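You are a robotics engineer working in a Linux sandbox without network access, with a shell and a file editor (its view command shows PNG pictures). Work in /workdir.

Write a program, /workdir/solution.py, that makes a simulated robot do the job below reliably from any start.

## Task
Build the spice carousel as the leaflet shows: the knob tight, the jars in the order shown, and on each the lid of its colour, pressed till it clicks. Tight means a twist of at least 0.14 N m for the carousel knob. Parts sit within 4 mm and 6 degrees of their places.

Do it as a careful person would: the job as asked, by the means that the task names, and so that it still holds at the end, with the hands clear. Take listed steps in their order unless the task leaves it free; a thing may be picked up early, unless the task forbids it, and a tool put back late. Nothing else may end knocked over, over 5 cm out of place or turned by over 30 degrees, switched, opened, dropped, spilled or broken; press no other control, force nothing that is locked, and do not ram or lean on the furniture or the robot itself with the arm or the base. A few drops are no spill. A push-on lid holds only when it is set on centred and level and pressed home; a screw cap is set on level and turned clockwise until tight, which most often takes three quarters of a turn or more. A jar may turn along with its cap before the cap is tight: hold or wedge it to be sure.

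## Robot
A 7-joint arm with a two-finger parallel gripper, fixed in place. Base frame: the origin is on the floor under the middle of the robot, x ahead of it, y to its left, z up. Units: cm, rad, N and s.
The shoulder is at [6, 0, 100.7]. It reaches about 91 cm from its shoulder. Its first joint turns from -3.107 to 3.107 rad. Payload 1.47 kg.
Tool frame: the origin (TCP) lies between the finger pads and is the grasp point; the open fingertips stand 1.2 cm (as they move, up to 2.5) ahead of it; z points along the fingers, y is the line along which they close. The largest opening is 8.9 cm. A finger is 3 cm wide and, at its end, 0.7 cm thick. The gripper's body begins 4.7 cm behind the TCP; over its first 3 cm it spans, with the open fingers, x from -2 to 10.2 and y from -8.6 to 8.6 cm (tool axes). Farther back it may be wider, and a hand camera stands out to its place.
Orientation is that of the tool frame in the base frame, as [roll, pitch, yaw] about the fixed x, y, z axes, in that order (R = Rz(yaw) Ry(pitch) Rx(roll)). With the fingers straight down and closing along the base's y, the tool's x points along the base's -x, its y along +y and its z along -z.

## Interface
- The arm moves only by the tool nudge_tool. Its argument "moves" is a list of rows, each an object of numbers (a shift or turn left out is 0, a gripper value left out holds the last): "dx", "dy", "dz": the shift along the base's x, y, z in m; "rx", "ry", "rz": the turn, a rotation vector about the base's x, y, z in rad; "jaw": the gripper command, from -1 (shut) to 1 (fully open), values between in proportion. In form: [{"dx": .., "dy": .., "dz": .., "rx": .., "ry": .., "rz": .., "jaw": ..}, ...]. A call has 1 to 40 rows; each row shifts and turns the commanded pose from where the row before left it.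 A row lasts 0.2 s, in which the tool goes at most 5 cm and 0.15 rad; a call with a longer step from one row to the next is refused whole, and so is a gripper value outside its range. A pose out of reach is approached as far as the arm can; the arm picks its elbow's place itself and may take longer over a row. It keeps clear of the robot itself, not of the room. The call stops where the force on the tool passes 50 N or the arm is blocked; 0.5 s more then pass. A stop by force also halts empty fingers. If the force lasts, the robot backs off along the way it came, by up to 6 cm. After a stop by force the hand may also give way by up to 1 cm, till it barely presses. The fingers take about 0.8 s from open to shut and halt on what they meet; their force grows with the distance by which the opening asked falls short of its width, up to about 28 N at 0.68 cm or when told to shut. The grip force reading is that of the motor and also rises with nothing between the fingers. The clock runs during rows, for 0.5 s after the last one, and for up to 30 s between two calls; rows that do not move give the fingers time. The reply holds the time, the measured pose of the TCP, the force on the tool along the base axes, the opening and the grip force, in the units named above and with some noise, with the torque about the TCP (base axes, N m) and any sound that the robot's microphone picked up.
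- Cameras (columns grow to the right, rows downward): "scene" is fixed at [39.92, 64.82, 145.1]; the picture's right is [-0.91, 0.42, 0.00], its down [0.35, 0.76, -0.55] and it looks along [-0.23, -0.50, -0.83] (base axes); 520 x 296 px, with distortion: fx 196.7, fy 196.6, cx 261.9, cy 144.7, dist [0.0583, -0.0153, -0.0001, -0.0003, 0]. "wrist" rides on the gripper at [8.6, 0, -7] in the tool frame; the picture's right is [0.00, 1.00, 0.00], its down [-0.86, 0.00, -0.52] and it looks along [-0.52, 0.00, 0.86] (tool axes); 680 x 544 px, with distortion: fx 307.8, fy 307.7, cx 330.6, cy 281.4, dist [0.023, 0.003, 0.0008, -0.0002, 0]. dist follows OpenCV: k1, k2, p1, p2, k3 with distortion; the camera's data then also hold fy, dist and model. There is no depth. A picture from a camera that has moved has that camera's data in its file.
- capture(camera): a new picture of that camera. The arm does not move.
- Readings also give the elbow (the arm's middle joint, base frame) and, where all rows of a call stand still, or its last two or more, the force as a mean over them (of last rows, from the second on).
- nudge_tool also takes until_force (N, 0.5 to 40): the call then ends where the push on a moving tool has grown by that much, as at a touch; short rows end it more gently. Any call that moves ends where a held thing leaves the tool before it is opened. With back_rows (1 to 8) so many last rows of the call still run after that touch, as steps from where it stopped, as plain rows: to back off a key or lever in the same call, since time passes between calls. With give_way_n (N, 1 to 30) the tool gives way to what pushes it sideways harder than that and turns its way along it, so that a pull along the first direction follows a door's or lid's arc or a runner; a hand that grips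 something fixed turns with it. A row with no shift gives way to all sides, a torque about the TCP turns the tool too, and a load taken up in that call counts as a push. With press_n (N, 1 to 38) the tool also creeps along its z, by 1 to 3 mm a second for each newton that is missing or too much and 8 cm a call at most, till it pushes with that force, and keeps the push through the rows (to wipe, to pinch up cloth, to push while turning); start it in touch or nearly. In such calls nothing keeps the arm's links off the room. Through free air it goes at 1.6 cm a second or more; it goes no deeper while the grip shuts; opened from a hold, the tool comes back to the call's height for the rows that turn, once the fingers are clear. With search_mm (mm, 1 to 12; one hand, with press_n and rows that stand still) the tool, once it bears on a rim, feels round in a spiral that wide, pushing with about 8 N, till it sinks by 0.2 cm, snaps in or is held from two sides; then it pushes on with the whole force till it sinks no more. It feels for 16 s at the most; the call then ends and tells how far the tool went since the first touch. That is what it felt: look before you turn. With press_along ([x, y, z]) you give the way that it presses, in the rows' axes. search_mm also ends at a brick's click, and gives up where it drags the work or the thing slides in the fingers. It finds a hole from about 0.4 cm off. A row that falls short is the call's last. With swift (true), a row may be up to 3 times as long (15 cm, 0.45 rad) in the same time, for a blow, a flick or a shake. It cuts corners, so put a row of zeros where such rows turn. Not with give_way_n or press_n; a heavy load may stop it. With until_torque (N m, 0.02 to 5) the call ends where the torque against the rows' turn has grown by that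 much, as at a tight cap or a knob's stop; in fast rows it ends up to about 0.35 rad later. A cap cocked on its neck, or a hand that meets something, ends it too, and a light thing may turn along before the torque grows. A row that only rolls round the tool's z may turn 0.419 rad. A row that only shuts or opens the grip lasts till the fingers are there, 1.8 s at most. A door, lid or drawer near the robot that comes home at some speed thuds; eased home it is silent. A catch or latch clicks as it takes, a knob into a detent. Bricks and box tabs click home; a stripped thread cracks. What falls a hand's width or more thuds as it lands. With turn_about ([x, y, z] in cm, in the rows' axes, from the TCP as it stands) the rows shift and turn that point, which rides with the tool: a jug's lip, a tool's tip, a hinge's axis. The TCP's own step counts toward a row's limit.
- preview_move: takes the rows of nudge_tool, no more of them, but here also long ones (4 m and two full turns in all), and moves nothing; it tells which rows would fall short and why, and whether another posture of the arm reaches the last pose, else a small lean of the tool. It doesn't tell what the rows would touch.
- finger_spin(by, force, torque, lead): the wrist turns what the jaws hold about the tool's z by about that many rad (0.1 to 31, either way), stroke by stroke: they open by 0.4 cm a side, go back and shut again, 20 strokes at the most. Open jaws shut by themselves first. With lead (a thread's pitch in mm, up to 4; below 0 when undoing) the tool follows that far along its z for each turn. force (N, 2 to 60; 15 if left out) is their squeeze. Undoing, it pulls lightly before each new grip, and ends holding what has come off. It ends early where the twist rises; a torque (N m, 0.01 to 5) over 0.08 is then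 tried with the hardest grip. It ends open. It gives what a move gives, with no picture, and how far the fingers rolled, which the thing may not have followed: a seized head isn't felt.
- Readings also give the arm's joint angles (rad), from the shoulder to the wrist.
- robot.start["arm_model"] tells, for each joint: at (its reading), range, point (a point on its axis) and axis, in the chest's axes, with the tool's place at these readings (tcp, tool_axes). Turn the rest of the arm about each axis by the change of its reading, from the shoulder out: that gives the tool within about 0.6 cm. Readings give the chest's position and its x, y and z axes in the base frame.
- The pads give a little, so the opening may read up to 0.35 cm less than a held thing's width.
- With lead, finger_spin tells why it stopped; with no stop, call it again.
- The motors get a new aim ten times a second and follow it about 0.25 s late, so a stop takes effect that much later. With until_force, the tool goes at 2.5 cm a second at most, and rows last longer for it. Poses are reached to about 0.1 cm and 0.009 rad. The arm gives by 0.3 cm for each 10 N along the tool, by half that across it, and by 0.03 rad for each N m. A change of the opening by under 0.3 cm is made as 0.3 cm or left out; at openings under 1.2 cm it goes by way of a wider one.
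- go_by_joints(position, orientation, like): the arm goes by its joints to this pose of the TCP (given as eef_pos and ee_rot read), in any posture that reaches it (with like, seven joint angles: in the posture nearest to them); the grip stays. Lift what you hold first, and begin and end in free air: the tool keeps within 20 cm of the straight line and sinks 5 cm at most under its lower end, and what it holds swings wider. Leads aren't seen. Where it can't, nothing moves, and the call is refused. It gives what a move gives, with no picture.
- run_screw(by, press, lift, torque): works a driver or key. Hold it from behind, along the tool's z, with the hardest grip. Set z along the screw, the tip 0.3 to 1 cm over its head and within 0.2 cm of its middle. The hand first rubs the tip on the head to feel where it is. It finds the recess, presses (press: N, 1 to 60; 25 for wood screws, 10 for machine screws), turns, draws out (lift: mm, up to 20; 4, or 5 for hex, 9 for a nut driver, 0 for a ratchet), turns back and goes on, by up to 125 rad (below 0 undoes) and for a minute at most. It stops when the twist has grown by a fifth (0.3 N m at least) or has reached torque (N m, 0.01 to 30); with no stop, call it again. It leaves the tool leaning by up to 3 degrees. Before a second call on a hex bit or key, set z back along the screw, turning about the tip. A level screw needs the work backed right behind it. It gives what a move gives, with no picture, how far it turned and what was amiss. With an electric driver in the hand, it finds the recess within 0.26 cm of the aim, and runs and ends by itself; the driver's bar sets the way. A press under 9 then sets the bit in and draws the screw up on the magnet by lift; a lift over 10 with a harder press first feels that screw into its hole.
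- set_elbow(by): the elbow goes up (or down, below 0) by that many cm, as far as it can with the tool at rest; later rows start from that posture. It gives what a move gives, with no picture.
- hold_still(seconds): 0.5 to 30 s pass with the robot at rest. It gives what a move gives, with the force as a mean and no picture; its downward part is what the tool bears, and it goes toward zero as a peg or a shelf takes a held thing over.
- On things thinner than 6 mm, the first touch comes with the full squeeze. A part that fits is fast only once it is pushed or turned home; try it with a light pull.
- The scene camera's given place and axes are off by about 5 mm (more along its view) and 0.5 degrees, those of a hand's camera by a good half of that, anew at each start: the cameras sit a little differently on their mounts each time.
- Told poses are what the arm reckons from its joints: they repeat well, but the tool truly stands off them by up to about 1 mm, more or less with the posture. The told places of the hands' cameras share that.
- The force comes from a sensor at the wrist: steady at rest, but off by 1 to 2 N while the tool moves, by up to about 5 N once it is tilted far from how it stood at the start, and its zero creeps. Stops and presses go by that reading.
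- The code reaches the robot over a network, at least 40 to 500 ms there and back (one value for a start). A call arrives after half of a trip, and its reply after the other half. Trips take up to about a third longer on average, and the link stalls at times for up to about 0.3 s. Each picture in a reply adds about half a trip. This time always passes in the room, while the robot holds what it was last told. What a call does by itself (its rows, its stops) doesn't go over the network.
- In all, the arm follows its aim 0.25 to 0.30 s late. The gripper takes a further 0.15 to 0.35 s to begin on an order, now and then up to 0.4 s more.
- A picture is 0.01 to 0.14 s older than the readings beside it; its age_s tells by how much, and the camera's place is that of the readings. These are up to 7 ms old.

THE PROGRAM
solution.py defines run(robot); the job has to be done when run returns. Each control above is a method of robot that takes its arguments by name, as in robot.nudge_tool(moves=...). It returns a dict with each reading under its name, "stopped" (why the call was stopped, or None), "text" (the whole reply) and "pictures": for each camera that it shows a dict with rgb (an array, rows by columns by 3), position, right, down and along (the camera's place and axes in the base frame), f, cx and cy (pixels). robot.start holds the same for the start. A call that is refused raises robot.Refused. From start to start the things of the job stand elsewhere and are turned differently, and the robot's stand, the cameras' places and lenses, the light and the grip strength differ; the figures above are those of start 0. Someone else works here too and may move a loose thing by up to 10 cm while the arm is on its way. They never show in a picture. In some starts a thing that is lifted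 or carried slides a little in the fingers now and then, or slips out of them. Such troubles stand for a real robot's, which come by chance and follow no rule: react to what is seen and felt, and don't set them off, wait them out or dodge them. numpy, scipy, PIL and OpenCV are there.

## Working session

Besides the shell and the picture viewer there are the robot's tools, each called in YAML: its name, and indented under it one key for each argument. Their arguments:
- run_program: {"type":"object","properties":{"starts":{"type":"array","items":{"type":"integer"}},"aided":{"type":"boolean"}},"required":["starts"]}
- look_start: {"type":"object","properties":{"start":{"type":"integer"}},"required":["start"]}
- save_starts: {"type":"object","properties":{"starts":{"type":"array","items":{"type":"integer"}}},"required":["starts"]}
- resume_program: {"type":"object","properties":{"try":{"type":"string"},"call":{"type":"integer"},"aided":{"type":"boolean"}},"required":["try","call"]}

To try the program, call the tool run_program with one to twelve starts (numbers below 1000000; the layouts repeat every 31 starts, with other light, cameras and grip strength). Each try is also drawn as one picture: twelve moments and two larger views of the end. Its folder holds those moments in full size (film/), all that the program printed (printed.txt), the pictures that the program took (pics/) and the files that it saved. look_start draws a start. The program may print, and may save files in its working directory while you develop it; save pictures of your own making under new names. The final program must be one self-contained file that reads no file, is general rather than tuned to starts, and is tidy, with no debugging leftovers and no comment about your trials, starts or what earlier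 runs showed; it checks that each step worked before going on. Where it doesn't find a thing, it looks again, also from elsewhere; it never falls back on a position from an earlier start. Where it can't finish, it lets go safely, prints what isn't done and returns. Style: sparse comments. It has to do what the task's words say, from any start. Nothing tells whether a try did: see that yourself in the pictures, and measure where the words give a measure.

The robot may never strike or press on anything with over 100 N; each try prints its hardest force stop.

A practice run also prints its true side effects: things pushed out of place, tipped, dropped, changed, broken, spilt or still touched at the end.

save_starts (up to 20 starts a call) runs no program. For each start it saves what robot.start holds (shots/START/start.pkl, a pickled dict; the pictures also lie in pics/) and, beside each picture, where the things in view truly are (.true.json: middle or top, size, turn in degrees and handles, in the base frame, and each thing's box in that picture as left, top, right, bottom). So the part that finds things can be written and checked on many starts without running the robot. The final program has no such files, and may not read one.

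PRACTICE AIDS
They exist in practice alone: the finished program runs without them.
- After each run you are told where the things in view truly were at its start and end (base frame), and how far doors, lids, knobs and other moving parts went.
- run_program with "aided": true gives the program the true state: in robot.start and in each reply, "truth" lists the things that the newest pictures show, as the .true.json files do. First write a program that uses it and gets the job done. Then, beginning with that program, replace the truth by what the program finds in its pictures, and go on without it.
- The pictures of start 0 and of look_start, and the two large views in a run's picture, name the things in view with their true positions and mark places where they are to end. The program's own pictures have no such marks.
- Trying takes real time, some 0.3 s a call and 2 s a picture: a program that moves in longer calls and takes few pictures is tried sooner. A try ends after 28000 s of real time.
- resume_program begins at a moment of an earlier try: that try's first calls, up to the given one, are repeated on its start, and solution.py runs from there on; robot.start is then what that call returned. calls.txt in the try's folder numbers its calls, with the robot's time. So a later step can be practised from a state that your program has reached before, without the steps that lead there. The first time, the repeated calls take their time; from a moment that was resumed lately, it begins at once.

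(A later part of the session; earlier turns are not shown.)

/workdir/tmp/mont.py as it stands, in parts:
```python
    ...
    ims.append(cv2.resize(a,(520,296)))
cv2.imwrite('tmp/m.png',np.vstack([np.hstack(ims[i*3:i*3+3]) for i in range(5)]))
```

View /workdir/tmp/c.png

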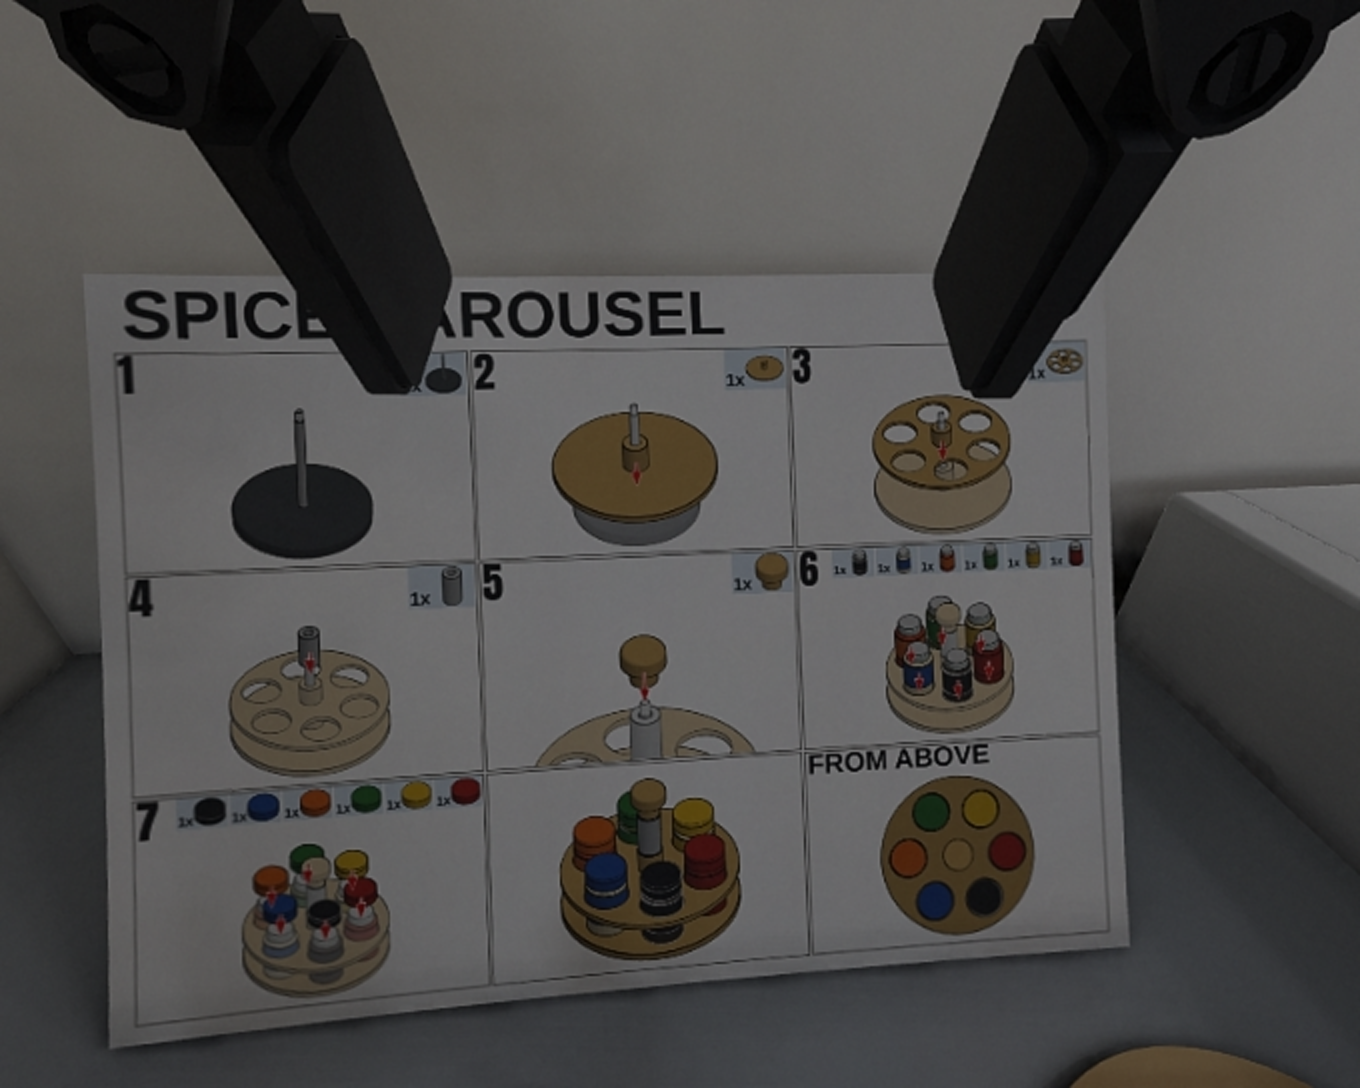

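View /workdir/tmp/a.png

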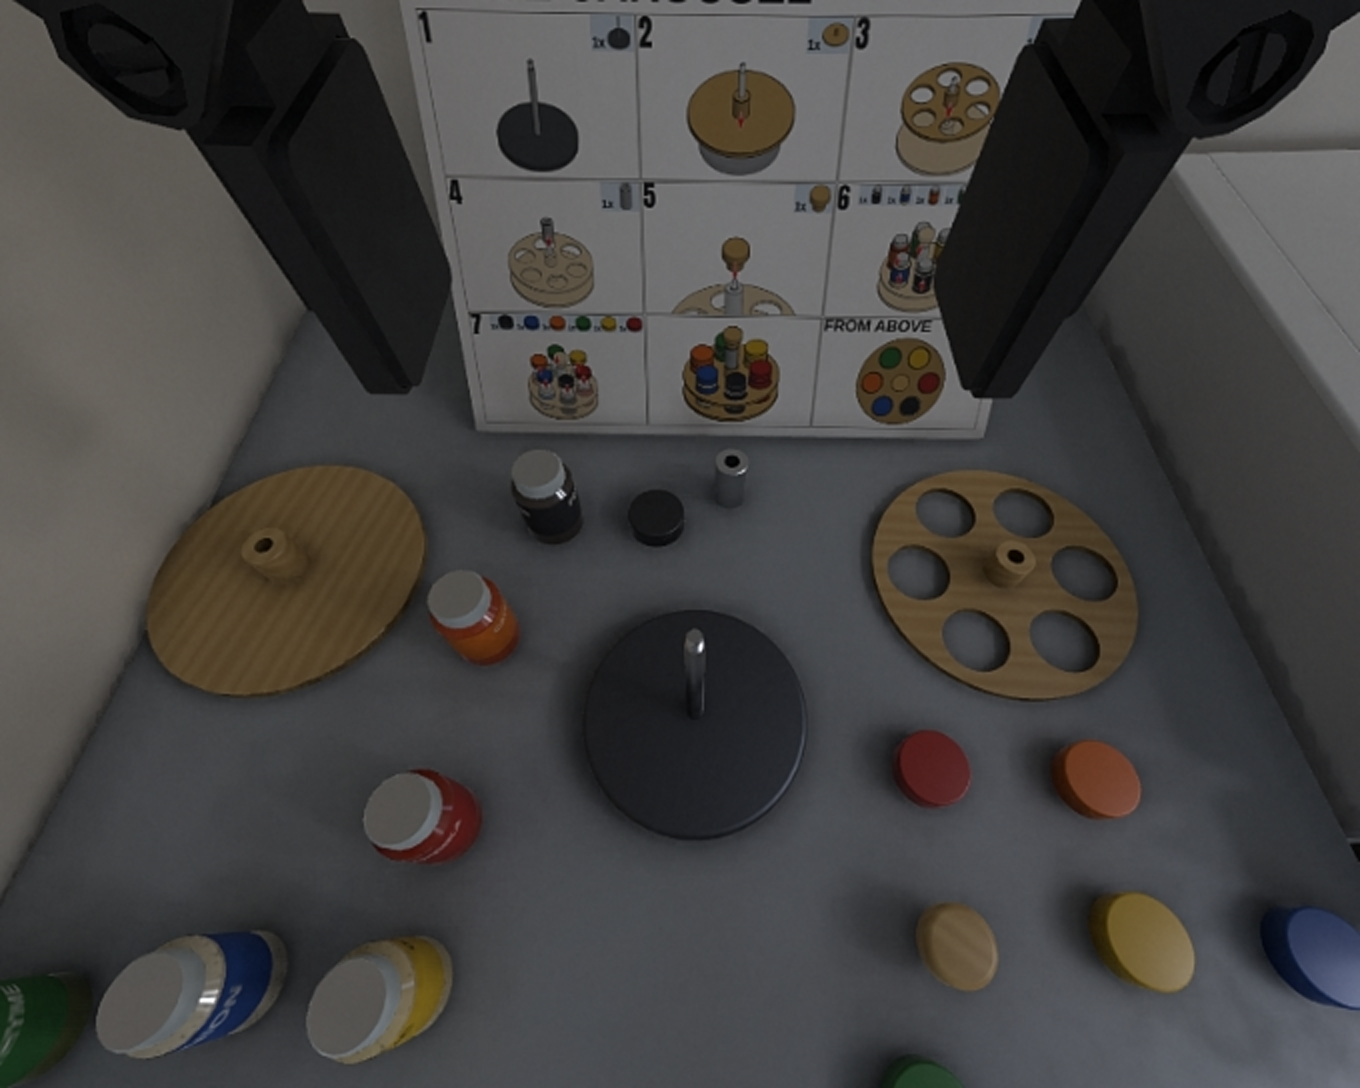

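```bash
cd /workdir; cat > tmp/head.py <<'E'
import numpy as np, cv2, pickle
from scipy.spatial.transform import Rotation as Rot

DOWN = np.diag([-1.0, 1.0, -1.0])
def Rz(a): return Rot.from_rotvec([0,0,a]).as_matrix()
def Ry(a): return Rot.from_rotvec([0,a,0]).as_matrix()

class A:
    def __init__(s, robot):
        s.r=robot; s.last=robot.start
        s.p=np.array(s.last['eef_pos']); s.R=Rot.from_euler('xyz',s.last['ee_rot']).as_matrix()
        s.T={}; s.note(robot.start)
    def note(s,r):
        for t in r.get('truth',[]) or []: s.T[t['name']]=t
    def xy(s,n): return np.array(s.T[n]['centre'][:2])
    def go(s,p,R=None,jaw=None,step=4,**k):
        R=s.R if R is None else R
        d=np.array(p)-s.p; w=Rot.from_matrix(R@s.R.T).as_rotvec()
        n=int(max(1,np.ceil(np.linalg.norm(d)/step),np.ceil(np.linalg.norm(w)/0.14)))
        row=dict(zip(('dx','dy','dz','rx','ry','rz'),map(float,np.r_[d/100/n,w/n])))
        if jaw is not None: row['jaw']=jaw
        s.last=s.r.nudge_tool(moves=[row]*n,**k)
        s.p=np.array(p,float); s.R=R
        s.show()
        if s.last['stopped']: s.sync()
    def sync(s):
        s.p=np.array(s.last['eef_pos']); s.R=Rot.from_euler('xyz',s.last['ee_rot']).as_matrix()
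    def show(s):
        l=s.last
        print({k:v for k,v in l.items() if k not in('text','truth','pictures','chest axes','chest position','elbow')})
    def snap(s,name,cam='wrist'):
        r=s.r.capture(camera=cam); s.note(r)
        r['state']={k:v for k,v in s.last.items() if k not in('pictures',)}
        pickle.dump(r,open(name+'.pkl','wb'))
E
cat tmp/head.py > solution.py; cat >> solution.py <<'E'
def run(robot):
    a=A(robot)
    H=96
    def close(n,tag,yaw,z,back=0):
        p=a.xy(n)-back*np.array([np.cos(yaw),np.sin(yaw)])
        a.go([*p,H],Rz(yaw)@DOWN)
        a.go([*p,z])
        a.snap(tag)
        a.go([*p,H])
    close('carousel base','base0',0.5,92,0)
    close('carousel base','base1',0.5,84,8)
    close('bamboo jar ring','ring0',0.3,79)
    close('bamboo jar ring','ring1',0.3,88,-7)
    close('steel sleeve','sleeve0',1.0,81)
    close('carousel knob','knob0',1.2,79,2)
    close('orange jar lid','lid0',1.2,78,1)
    a.snap('scene0','scene')
    close('bamboo turntable','tt0',1.0,80)
    close('orange spice jar','jar0',1.2,84,2)
    a.go([50,12,105],Rz(0.6)@DOWN)
    for j in (0.5,0,-0.5,-1):
        a.go(a.p,jaw=j)
        a.snap(f'jaw{j}')
E
```

```text
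(no output)
```

run_program:
  starts: [3]
  aided: true

```text
start 3: the program ran to its end; ended at 66 s after 46 calls; force stops 0; side effects: none; picture: runs/005_start3/film.png
truly, at the start (base frame, cm): carousel base middle [51.4, 12.0, 81.3], turned -9.0 degrees; bamboo turntable middle [61.8, 40.9, 76.0], turned 170.0 degrees; bamboo jar ring middle [61.8, -10.0, 75.5], turned -90.0 degrees; steel sleeve middle [68.7, 9.4, 76.3], turned -164.0 degrees; red spice jar middle [45.3, 26.6, 77.5], turned 127.0 degrees; yellow spice jar middle [37.8, 26.6, 77.5], turned -76.0 degrees; green spice jar middle [36.6, 44.3, 77.5], turned 20.0 degrees; orange spice jar middle [56.9, 26.2, 77.5], turned -167.0 degrees; blue spice jar middle [38.1, 35.3, 77.5], turned 136.0 degrees; black spice jar middle [66.2, 22.7, 77.5], turned 19.0 degrees; carousel knob middle [39.7, -1.4, 75.6], turned 57.0 degrees; red jar lid middle [48.3, -2.3, 74.8], turned -78.0 degrees; yellow jar lid middle [40.1, -11.5, 74.8], turned 108.0 degrees; green jar lid middle [33.1, 0.9, 74.8], turned 8.0 degrees; orange jar lid middle [47.9, -11.9, 74.8], turned -46.0 degrees; blue jar lid middle [39.7, -20.4, 74.8], turned -85.0 degrees
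truly, at the end (base frame, cm): carousel base middle [51.4, 12.0, 81.3], turned -9.0 degrees; bamboo turntable middle [61.8, 40.9, 76.0], turned 170.0 degrees; bamboo jar ring middle [61.8, -10.0, 75.5], turned -90.0 degrees; steel sleeve middle [68.7, 9.4, 76.3], turned -164.0 degrees; red spice jar middle [45.3, 26.6, 77.5], turned 127.0 degrees; yellow spice jar middle [37.8, 26.6, 77.5], turned -76.0 degrees; green spice jar middle [36.6, 44.3, 77.5], turned 20.0 degrees; orange spice jar middle [56.9, 26.2, 77.5], turned -167.0 degrees; blue spice jar middle [38.1, 35.3, 77.5], turned 136.0 degrees; black spice jar middle [66.2, 22.7, 77.5], turned 19.0 degrees; carousel knob middle [39.7, -1.4, 75.6], turned 57.0 degrees; red jar lid middle [48.3, -2.3, 74.8], turned -78.0 degrees; yellow jar lid middle [40.1, -11.5, 74.8], turned 108.0 degrees; green jar lid middle [33.1, 0.9, 74.8], turned 8.0 degrees; orange jar lid middle [47.9, -11.9, 74.8], turned -46.0 degrees; blue jar lid middle [39.7, -20.4, 74.8], turned -85.0 degrees
-0.827, 1.911, -2.777], "joints allow a turn about the tool's z of": [6.283, -0.524]}
{'stopped': None, 't': 52.4, 'eef_pos': [49.78, 13.35, 100.85], 'ee_rot': [3.136, -0.005, -2.573], 'ft_force': [0.2, 0.4, 0.1], 'ft_torque': [-0.05, 0.03, 0.0], 'width': 8.88, 'grip_force': 0.1, 'joint angles': [2.128, -1.061, -1.21, 1.902, -0.963, 1.707, -2.684], "joints allow a turn about the tool's z of": [6.283, -0.524]}
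{'stopped': None, 't': 54.5, 'eef_pos': [49.85, 13.31, 112.89], 'ee_rot': [3.135, -0.002, -2.573], 'ft_force': [0.5, 0.1, 0.0], 'ft_torque': [-0.02, 0.07, 0.01], 'width': 8.88, 'grip_force': 0.0, 'joint angles': [2.232, -0.892, -1.126, 1.552, -0.838, 1.923, -2.77], "joints allow a turn about the tool's z of": [6.283, -0.524]}
{'stopped': None, 't': 56.5, 'eef_pos': [43.6, 0.95, 121.82], 'ee_rot': [3.136, -0.002, 3.108], 'ft_force': [0.3, 0.5, -0.2], 'ft_torque': [-0.08, 0.05, 0.0], 'width': 8.88, 'grip_force': 0.1, 'joint angles': [1.834, -0.805, -0.883, 1.464, -0.707, 2.126, -2.402], "joints allow a turn about the tool's z of": [6.109, -1.047]}
{'stopped': None, 't': 58.3, 'eef_pos': [43.62, 0.97, 121.79], 'ee_rot': [3.138, -0.004, 3.11], 'ft_force': [0.3, 0.2, 0.0], 'mean force': [0.37, 0.37, 0.02], 'ft_torque': [-0.04, 0.06, 0.0], 'width': 6.69, 'grip_force': 0.1, 'joint angles': [1.836, -0.803, -0.885, 1.464, -0.707, 2.126, -2.402], "joints allow a turn about the tool's z of": [6.109, -1.047]}
{'stopped': None, 't': 60.7, 'eef_pos': [43.62, 0.97, 121.8], 'ee_rot': [3.138, -0.004, 3.11], 'ft_force': [0.3, 0.4, 0.1], 'mean force': [0.36, 0.36, 0.04], 'ft_torque': [-0.07, 0.06, 0.0], 'width': 4.48, 'grip_force': 0.0, 'joint angles': [1.836, -0.803, -0.885, 1.464, -0.707, 2.126, -2.402], "joints allow a turn about the tool's z of": [6.109, -1.047]}
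{'stopped': None, 't': 62.7, 'eef_pos': [43.62, 0.97, 121.8], 'ee_rot': [3.138, -0.004, 3.11], 'ft_force': [0.2, 0.4, 0.0], 'mean force': [0.36, 0.35, 0.01], 'ft_torque': [-0.06, 0.04, 0.0], 'width': 2.21, 'grip_force': 0.1, 'joint angles': [1.836, -0.803, -0.885, 1.464, -0.707, 2.126, -2.402], "joints allow a turn about the tool's z of": [6.109, -1.047]}
{'stopped': None, 't': 65.2, 'eef_pos': [43.62, 0.97, 121.8], 'ee_rot': [3.138, -0.004, 3.11], 'ft_force': [0.4, 0.4, 0.1], 'mean force': [0.36, 0.37, 0.03], 'ft_torque': [-0.07, 0.06, 0.0], 'width': 0.0, 'grip_force': 22.5, 'joint angles': [1.836, -0.803, -0.885, 1.464, -0.707, 2.126, -2.402], "joints allow a turn about the tool's z of": [6.109, -1.047]}
```

```bash
cd /workdir; cut -c1-330 runs/005_start3/printed.txt | sed "s/'ft_torque.*'joint angles'//" | head -40
```

```text
{'stopped': None, 't': 3.4, 'eef_pos': [51.35, 12.05, 95.91], 'ee_rot': [3.138, 0.002, -2.637], 'ft_force': [0.1, 0.3, 0.2], : [2.046, -0.927, -1.372, 1.984, -0.904, 1.47, -2.724], "joints allow a turn about the tool's z of": [6.283, -0.349]}
{'stopped': None, 't': 4.6, 'eef_pos': [51.37, 12.13, 92.02], 'ee_rot': [3.14, 0.0, -2.641], 'ft_force': [0.2, 0.0, -0.2], : [2.056, -0.948, -1.445, 2.046, -0.958, 1.393, -2.698], "joints allow a turn about the tool's z of": [6.283, -0.349]}
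{'stopped': None, 't': 6.3, 'eef_pos': [51.41, 12.0, 96.08], 'ee_rot': [3.14, 0.005, -2.642], 'ft_force': [0.2, 0.1, 0.0], : [2.04, -0.915, -1.374, 1.984, -0.895, 1.463, -2.726], "joints allow a turn about the tool's z of": [6.283, -0.349]}
{'stopped': None, 't': 7.7, 'eef_pos': [44.35, 8.21, 95.96], 'ee_rot': [3.142, 0.005, -2.64], 'ft_force': [0.1, -0.2, 0.1], : [1.74, -1.011, -1.155, 2.25, -0.89, 1.496, -2.695], "joints allow a turn about the tool's z of": [6.283, -0.524]}
{'stopped': None, 't': 9.4, 'eef_pos': [44.35, 8.25, 84.02], 'ee_rot': [3.14, 0.0, -2.641], 'ft_force': [0.2, 0.2, 0.3], : [1.799, -1.044, -1.457, 2.4, -1.122, 1.262, -2.625], "joints allow a turn about the tool's z of": [6.283, -0.524]}
{'stopped': None, 't': 11.6, 'eef_pos': [44.34, 8.19, 95.99], 'ee_rot': [3.14, 0.005, -2.643], 'ft_force': [0.6, 0.2, 0.0], : [1.74, -1.007, -1.155, 2.25, -0.888, 1.496, -2.697], "joints allow a turn about the tool's z of": [6.283, -0.524]}
{'stopped': None, 't': 13.9, 'eef_pos': [61.76, -9.89, 95.95], 'ee_rot': [3.14, 0.0, -2.838], 'ft_force': [0.2, 0.3, 0.2], : [1.986, -1.019, -1.56, 1.562, -1.018, 1.585, -3.032], "joints allow a turn about the tool's z of": [6.283, 0.0]}
{'stopped': None, 't': 15.9, 'eef_pos': [61.77, -9.88, 78.91], 'ee_rot': [-3.14, 0.002, -2.84], 'ft_force': [0.1, 0.0, 0.2], : [1.99, -1.208, -1.791, 1.738, -1.239, 1.307, -2.941], "joints allow a turn about the tool's z of": [6.283, 0.0]}
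{'stopped': None, 't': 18.5, 'eef_pos': [61.83, -9.91, 95.98], 'ee_rot': [-3.138, 0.004, -2.84], 'ft_force': [0.8, 0.2, 0.4], : [1.984, -1.007, -1.569, 1.566, -1.011, 1.573, -3.033], "joints allow a turn about the tool's z of": [6.283, 0.0]}
{'stopped': None, 't': 19.9, 'eef_pos': [68.52, -7.88, 96.02], 'ee_rot': [3.14, 0.002, -2.84], 'ft_force': [0.6, 0.1, 0.2], : [2.299, -1.152, -1.571, 1.192, -1.176, 1.719, -3.063], "joints allow a turn about the tool's z of": [6.283, 0.0]}
{'stopped': None, 't': 21.3, 'eef_pos': [68.51, -7.87, 87.99], 'ee_rot': [-3.14, 0.001, -2.84], 'ft_force': [0.3, 0.4, 0.8], : [2.239, -1.248, -1.635, 1.34, -1.244, 1.583, -3.012], "joints allow a turn about the tool's z of": [6.283, 0.0]}
{'stopped': None, 't': 23.1, 'eef_pos': [68.47, -7.81, 95.98], 'ee_rot': [-3.14, 0.003, -2.838], 'ft_force': [0.2, 0.2, 0.0], : [2.295, -1.145, -1.58, 1.201, -1.169, 1.71, -3.063], "joints allow a turn about the tool's z of": [6.283, 0.0]}
{'stopped': None, 't': 24.5, 'eef_pos': [68.48, -5.75, 95.97], 'ee_rot': [-3.142, 0.005, -2.761], 'ft_force': [0.4, 0.4, 0.1], : [2.377, -1.431, -1.176, 1.203, -1.578, 1.983, -3.056], 'out of reach, approached as far as the arm can': 'row 1 (row 1:
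{'stopped': None, 't': 26.2, 'eef_pos': [68.5, -5.89, 81.08], 'ee_rot': [-3.138, 0.003, -2.763], 'ft_force': [0.3, -0.1, 0.4], : [2.267, -1.672, -1.321, 1.412, -1.716, 1.796, -3.012], "joints allow a turn about the tool's z of": [6.109, 0.0]}
{'stopped': None, 't': 28.5, 'eef_pos': [68.47, -5.89, 95.96], 'ee_rot': [-3.14, 0.003, -2.763], 'ft_force': [0.1, 0.2, -0.3], : [2.372, -1.419, -1.194, 1.203, -1.56, 1.972, -3.056], "joints allow a turn about the tool's z of": [6.109, 0.0]}
{'stopped': None, 't': 31.2, 'eef_pos': [40.9, -17.51, 96.02], 'ee_rot': [3.141, 0.005, -2.585], 'ft_force': [0.3, 0.4, 0.1], : [1.798, -2.021, -0.651, 2.168, -1.496, 2.557, -3.061], 'out of reach, approached as far as the arm can': 'row 9 (row 9: j
{'stopped': None, 't': 32.4, 'eef_pos': [40.89, -17.19, 95.0], 'ee_rot': [-3.14, -0.007, -2.59], 'ft_force': [0.4, 0.0, 0.3], : [1.758, -2.018, -0.705, 2.19, -1.492, 2.522, -3.056], 'out of reach, approached as far as the arm can': 'row 1 (row 1: joi
{'stopped': None, 't': 34.9, 'eef_pos': [40.89, -17.2, 112.04], 'ee_rot': [3.14, -0.002, -2.588], 'ft_force': [0.7, 0.2, 0.2], : [1.89, -1.524, -0.539, 1.726, -1.234, 2.569, -3.009], "joints allow a turn about the tool's z of": [6.283, 0.0]}
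{'stopped': None, 't': 36.0, 'eef_pos': [42.44, -19.1, 112.0], 'ee_rot': [3.134, 0.0, -2.588], 'ft_force': [0.4, 0.2, -0.2], : [2.023, -1.576, -0.44, 1.648, -1.407, 2.697, -3.063], 'out of reach, approached as far as the arm can': 'row 1 (row 1: joi
{'stopped': None, 't': 37.6, 'eef_pos': [42.43, -19.1, 102.22], 'ee_rot': [3.136, -0.002, -2.589], 'ft_force': [0.3, 0.2, 0.0], : [2.0, -1.897, -0.461, 1.946, -1.529, 2.709, -3.063], 'out of reach, approached as far as the arm can': 'row 3 (row 3: j
{'stopped': None, 't': 39.9, 'eef_pos': [42.44, -19.0, 112.88], 'ee_rot': [3.138, -0.002, -2.589], 'ft_force': [0.4, 0.1, 0.2], : [2.047, -1.557, -0.419, 1.618, -1.419, 2.721, -3.061], 'out of reach, approached as far as the arm can': "row 4 (row 4:
{'stopped': None, 't': 44.6, 'eef_pos': [55.46, 29.87, 112.86], 'ee_rot': [3.135, -0.002, -2.774], 'ft_force': [0.1, -0.2, 0.2], : [3.053, -0.845, -1.604, 0.909, -0.939, 1.967, -2.569], 'out of reach, approached as far as the arm can': 'row 13 (row
{'stopped': None, 't': 46.3, 'eef_pos': [55.44, 29.92, 96.8], 'ee_rot': [3.136, -0.002, -2.772], 'ft_force': [0.1, 0.4, -0.2], : [2.754, -1.011, -1.583, 1.489, -1.005, 1.6, -2.405], "joints allow a turn about the tool's z of": [5.76, -0.698]}
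{'stopped': None, 't': 48.7, 'eef_pos': [55.41, 29.91, 112.88], 'ee_rot': [3.131, -0.002, -2.771], 'ft_force': [0.4, 0.0, 0.3], : [3.049, -0.841, -1.607, 0.913, -0.93, 1.963, -2.571], "joints allow a turn about the tool's z of": [5.585, -0.524]}
{'stopped': None, 't': 50.8, 'eef_pos': [49.82, 13.38, 112.85], 'ee_rot': [3.135, 0.0, -2.571], 'ft_force': [0.3, 0.1, 0.2], : [2.224, -0.881, -1.131, 1.557, -0.827, 1.911, -2.777], "joints allow a turn about the tool's z of": [6.283, -0.524]}
{'stopped': None, 't': 52.4, 'eef_pos': [49.78, 13.35, 100.85], 'ee_rot': [3.136, -0.005, -2.573], 'ft_force': [0.2, 0.4, 0.1], : [2.128, -1.061, -1.21, 1.902, -0.963, 1.707, -2.684], "joints allow a turn about the tool's z of": [6.283, -0.524]}
{'stopped': None, 't': 54.5, 'eef_pos': [49.85, 13.31, 112.89], 'ee_rot': [3.135, -0.002, -2.573], 'ft_force': [0.5, 0.1, 0.0], : [2.232, -0.892, -1.126, 1.552, -0.838, 1.923, -2.77], "joints allow a turn about the tool's z of": [6.283, -0.524]}
{'stopped': None, 't': 56.5, 'eef_pos': [43.6, 0.95, 121.82], 'ee_rot': [3.136, -0.002, 3.108], 'ft_force': [0.3, 0.5, -0.2], : [1.834, -0.805, -0.883, 1.464, -0.707, 2.126, -2.402], "joints allow a turn about the tool's z of": [6.109, -1.047]}
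{'stopped': None, 't': 58.3, 'eef_pos': [43.62, 0.97, 121.79], 'ee_rot': [3.138, -0.004, 3.11], 'ft_force': [0.3, 0.2, 0.0], 'mean force': [0.37, 0.37, 0.02], : [1.836, -0.803, -0.885, 1.464, -0.707, 2.126, -2.402], "joints allow a turn about the to
{'stopped': None, 't': 60.7, 'eef_pos': [43.62, 0.97, 121.8], 'ee_rot': [3.138, -0.004, 3.11], 'ft_force': [0.3, 0.4, 0.1], 'mean force': [0.36, 0.36, 0.04], : [1.836, -0.803, -0.885, 1.464, -0.707, 2.126, -2.402], "joints allow a turn about the too
{'stopped': None, 't': 62.7, 'eef_pos': [43.62, 0.97, 121.8], 'ee_rot': [3.138, -0.004, 3.11], 'ft_force': [0.2, 0.4, 0.0], 'mean force': [0.36, 0.35, 0.01], : [1.836, -0.803, -0.885, 1.464, -0.707, 2.126, -2.402], "joints allow a turn about the too
{'stopped': None, 't': 65.2, 'eef_pos': [43.62, 0.97, 121.8], 'ee_rot': [3.138, -0.004, 3.11], 'ft_force': [0.4, 0.4, 0.1], 'mean force': [0.36, 0.37, 0.03], : [1.836, -0.803, -0.885, 1.464, -0.707, 2.126, -2.402], "joints allow a turn about the too
```

```bash
cd /workdir; cat > tmp/v.py <<'E'
import pickle,cv2,numpy as np,sys
def load(run,n):
    r=pickle.load(open(f'{run}/{n}.pkl','rb')); return list(r['pictures'].values())[0],r
def bright(im,g=0.7): return (255*(im/255.)**g).astype(np.uint8)
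if __name__=='__main__':
    run=sys.argv[1]; ims=[]
    for n in sys.argv[2:]:
        p,_=load(run,n); im=bright(p['rgb'][::-1,::-1,::-1]) if p['rgb'].shape[0]>300 else cv2.resize(bright(p['rgb'][:,:,::-1]),(680,544))
        im=im.copy(); cv2.putText(im,n,(300,20),0,0.6,(0,255,255),1); ims.append(im)
    while len(ims)%2: ims.append(ims[0]*0)
    cv2.imwrite('tmp/m.png',np.vstack([np.hstack(ims[i:i+2]) for i in range(0,len(ims),2)]))
E
python3 tmp/v.py runs/005_start3 base0 base1 ring0 ring1 jaw0 jaw-1
```

```text
(no output)
```

View /workdir/tmp/m.png

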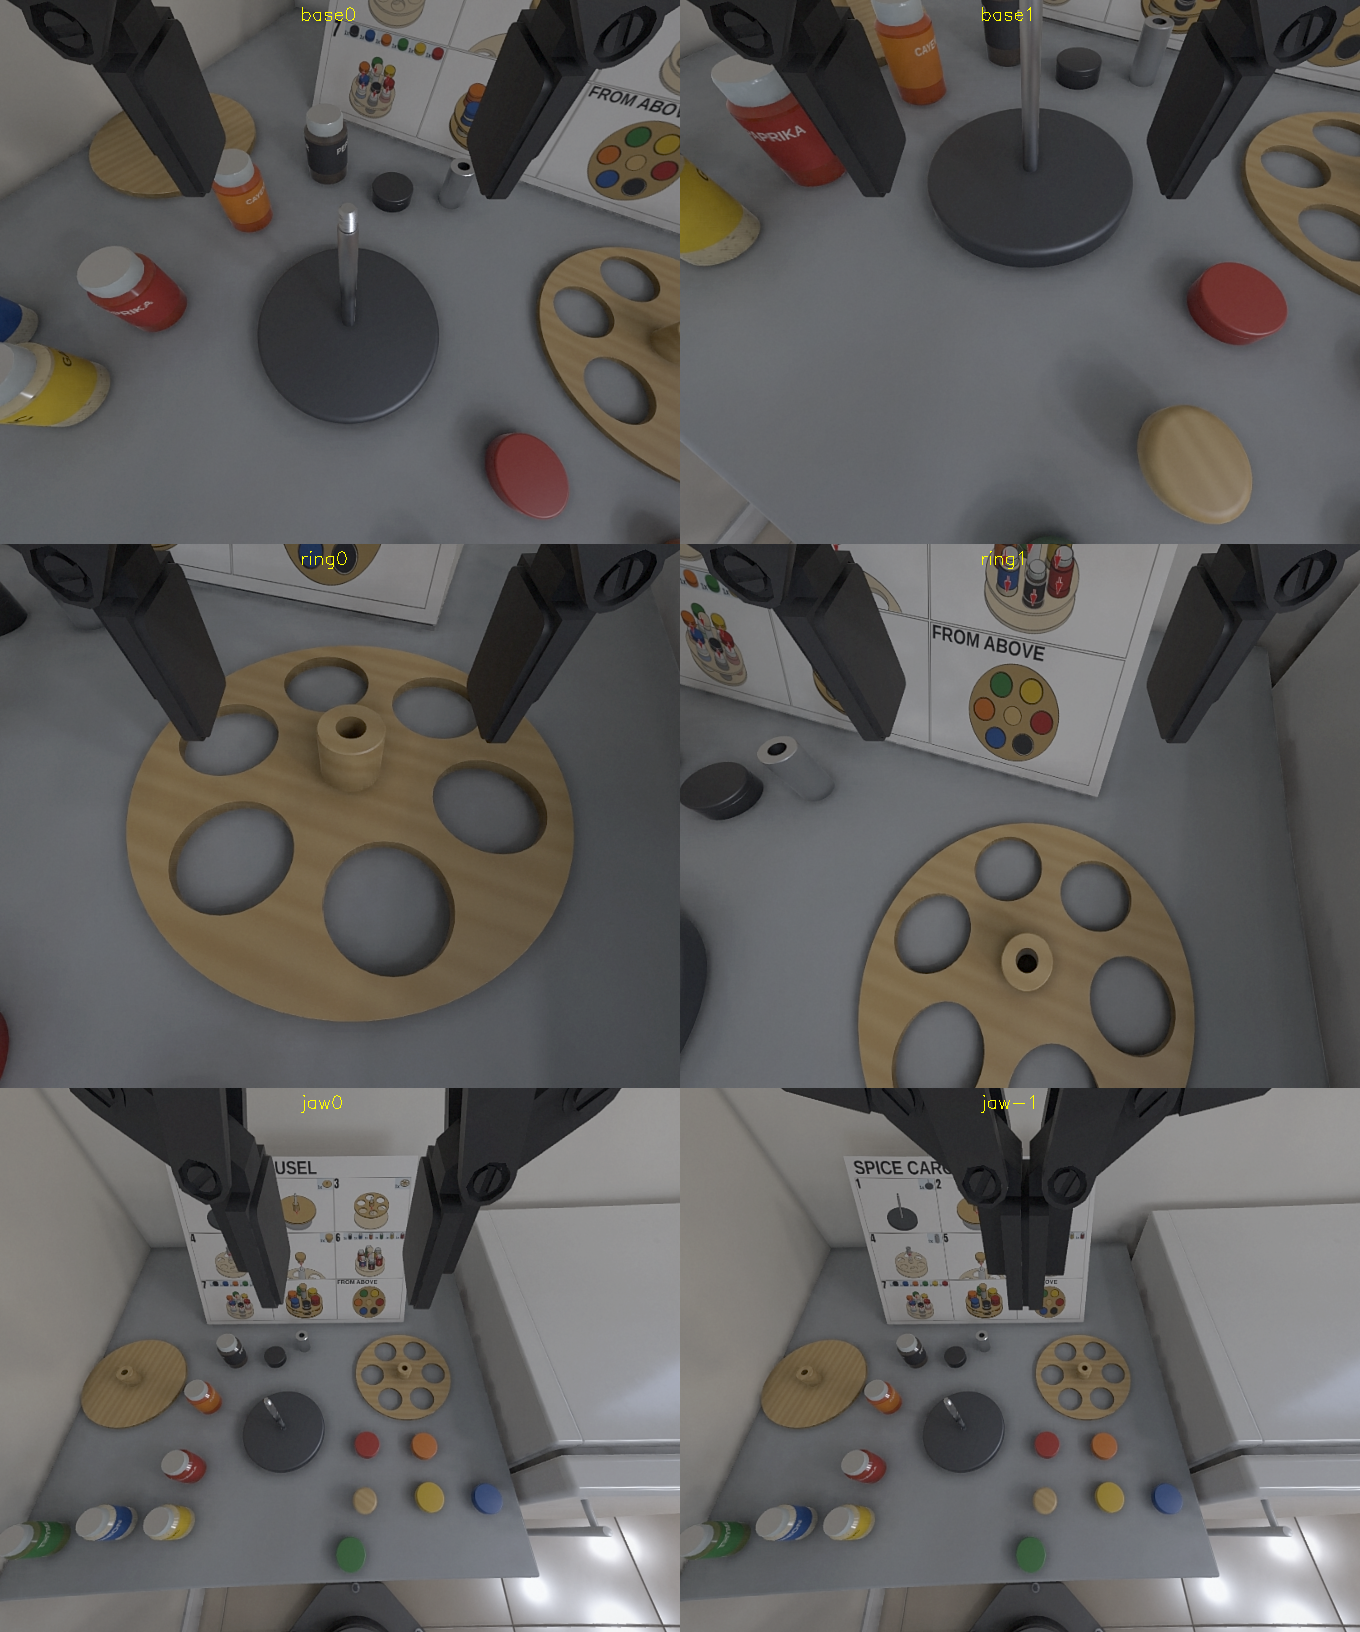

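```bash
cd /workdir; cat > tmp/head.py <<'E'
import numpy as np, cv2, pickle
from scipy.spatial.transform import Rotation as Rot

DOWN = np.diag([-1.0, 1.0, -1.0])
def Rz(a): return Rot.from_rotvec([0,0,a]).as_matrix()
def Ry(a): return Rot.from_rotvec([0,a,0]).as_matrix()
def unit(a): return np.array([np.cos(a),np.sin(a)])
def att(h,t=0): return Rz(h)@Ry(-t)@DOWN
def azi(p): return np.arctan2(p[1],p[0]-6)

class A:
    def __init__(s, robot):
        s.r=robot; s.last=robot.start; s.quiet=False
        s.T={}; s.note(robot.start); s.sync()
    def note(s,r):
        for t in r.get('truth',[]) or []: s.T[t['name']]=t
    def xy(s,n): return np.array(s.T[n]['centre'][:2])
    def meas(s): return np.array(s.last['eef_pos']), Rot.from_euler('xyz',s.last['ee_rot']).as_matrix()
    def sync(s):
        s.p,s.R=s.meas()
        h=np.arctan2(s.R[1,1],s.R[0,1])-np.pi/2
        want=azi(s.p)-np.pi-s.last['joint angles'][6]
        s.h=h+2*np.pi*np.round((want-h)/2/np.pi)
        s.t=np.arctan2(-s.R[2,0],-s.R[2,2])
    def go(s,p,h=None,t=None,jaw=None,step=4,**k):
        p=np.array(p,float)
        if h is None: h=s.h
        else: h=azi(p)-(azi(p)-h)%(2*np.pi)
        t=s.t if t is None else t
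        n=int(max(1,np.ceil(np.linalg.norm(p-s.p)/step),np.ceil(np.hypot(h-s.h,t-s.t)/0.135)))
        rows=[];P,R=s.p,s.R
        for i in range(1,n+1):
            u=i/n; P2=s.p+(p-s.p)*u; R2=att(s.h+(h-s.h)*u,s.t+(t-s.t)*u)
            row=dict(zip(('dx','dy','dz','rx','ry','rz'),map(float,np.r_[(P2-P)/100,Rot.from_matrix(R2@R.T).as_rotvec()])))
            if jaw is not None: row['jaw']=jaw
            rows.append(row);P,R=P2,R2
        for i in range(0,n,40):
            s.last=s.r.nudge_tool(moves=rows[i:i+40],**k)
            if s.last['stopped']: break
        s.p,s.R,s.h,s.t=p,R,h,t
        s.show()
        if s.last['stopped']: s.sync()
    def show(s,tag=''):
        if s.quiet: return
        l=s.last; p,R=s.meas()
        print(tag,l['t'],'p',l['eef_pos'],'e',np.round(p-s.p,2),np.round(Rot.from_matrix(R@s.R.T).as_rotvec(),3),'F',l.get('mean force',l['ft_force']),l['ft_torque'],'w',l['width'],l['grip_force'],'q',np.round(l['joint angles'],2)[[0,2,6]],
          {k:v for k,v in l.items() if v is not None and k not in('text','truth','pictures','chest axes','chest position','elbow','t','eef_pos','ee_rot','ft_force','ft_torque','width','grip_force','joint angles','mean force',"joints allow a turn about the tool's z of")})
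    def snap(s,name,cam='wrist'):
        r=s.r.capture(camera=cam); s.note(r)
        r['state']={k:v for k,v in s.last.items() if k not in('pictures',)}
        pickle.dump(r,open(name+'.pkl','wb'))
E
cat tmp/head.py > solution.py; cat >> solution.py <<'E'
def run(robot):
    a=A(robot)
    pickle.dump(robot.start,open('start.pkl','wb'))
    c=(a.xy('bamboo turntable')+a.xy('bamboo jar ring'))/2
    al=azi(c); u=unit(al); v=unit(al+np.pi/2)
    P=np.r_[c-17*u+3*v,120]
    a.go(P,a.h+azi(P)-azi(a.p))
    a.go(P,al-0.45,0); a.snap('s0')
    a.last=robot.set_elbow(by=30); a.show('elbow')
    P=np.r_[c-10*u-5*v,112]
    a.go(P,al-1.57,-0.15); a.snap('s1')
    P=np.r_[c-10*u,116]
    a.go(P,al-3.14,-0.25); a.snap('s2')
    P=np.r_[c-10*u+5*v,112]
    a.go(P,al-4.71,-0.15); a.snap('s3')
    a.snap('sc','scene')
E
```

```text
(no output)
```

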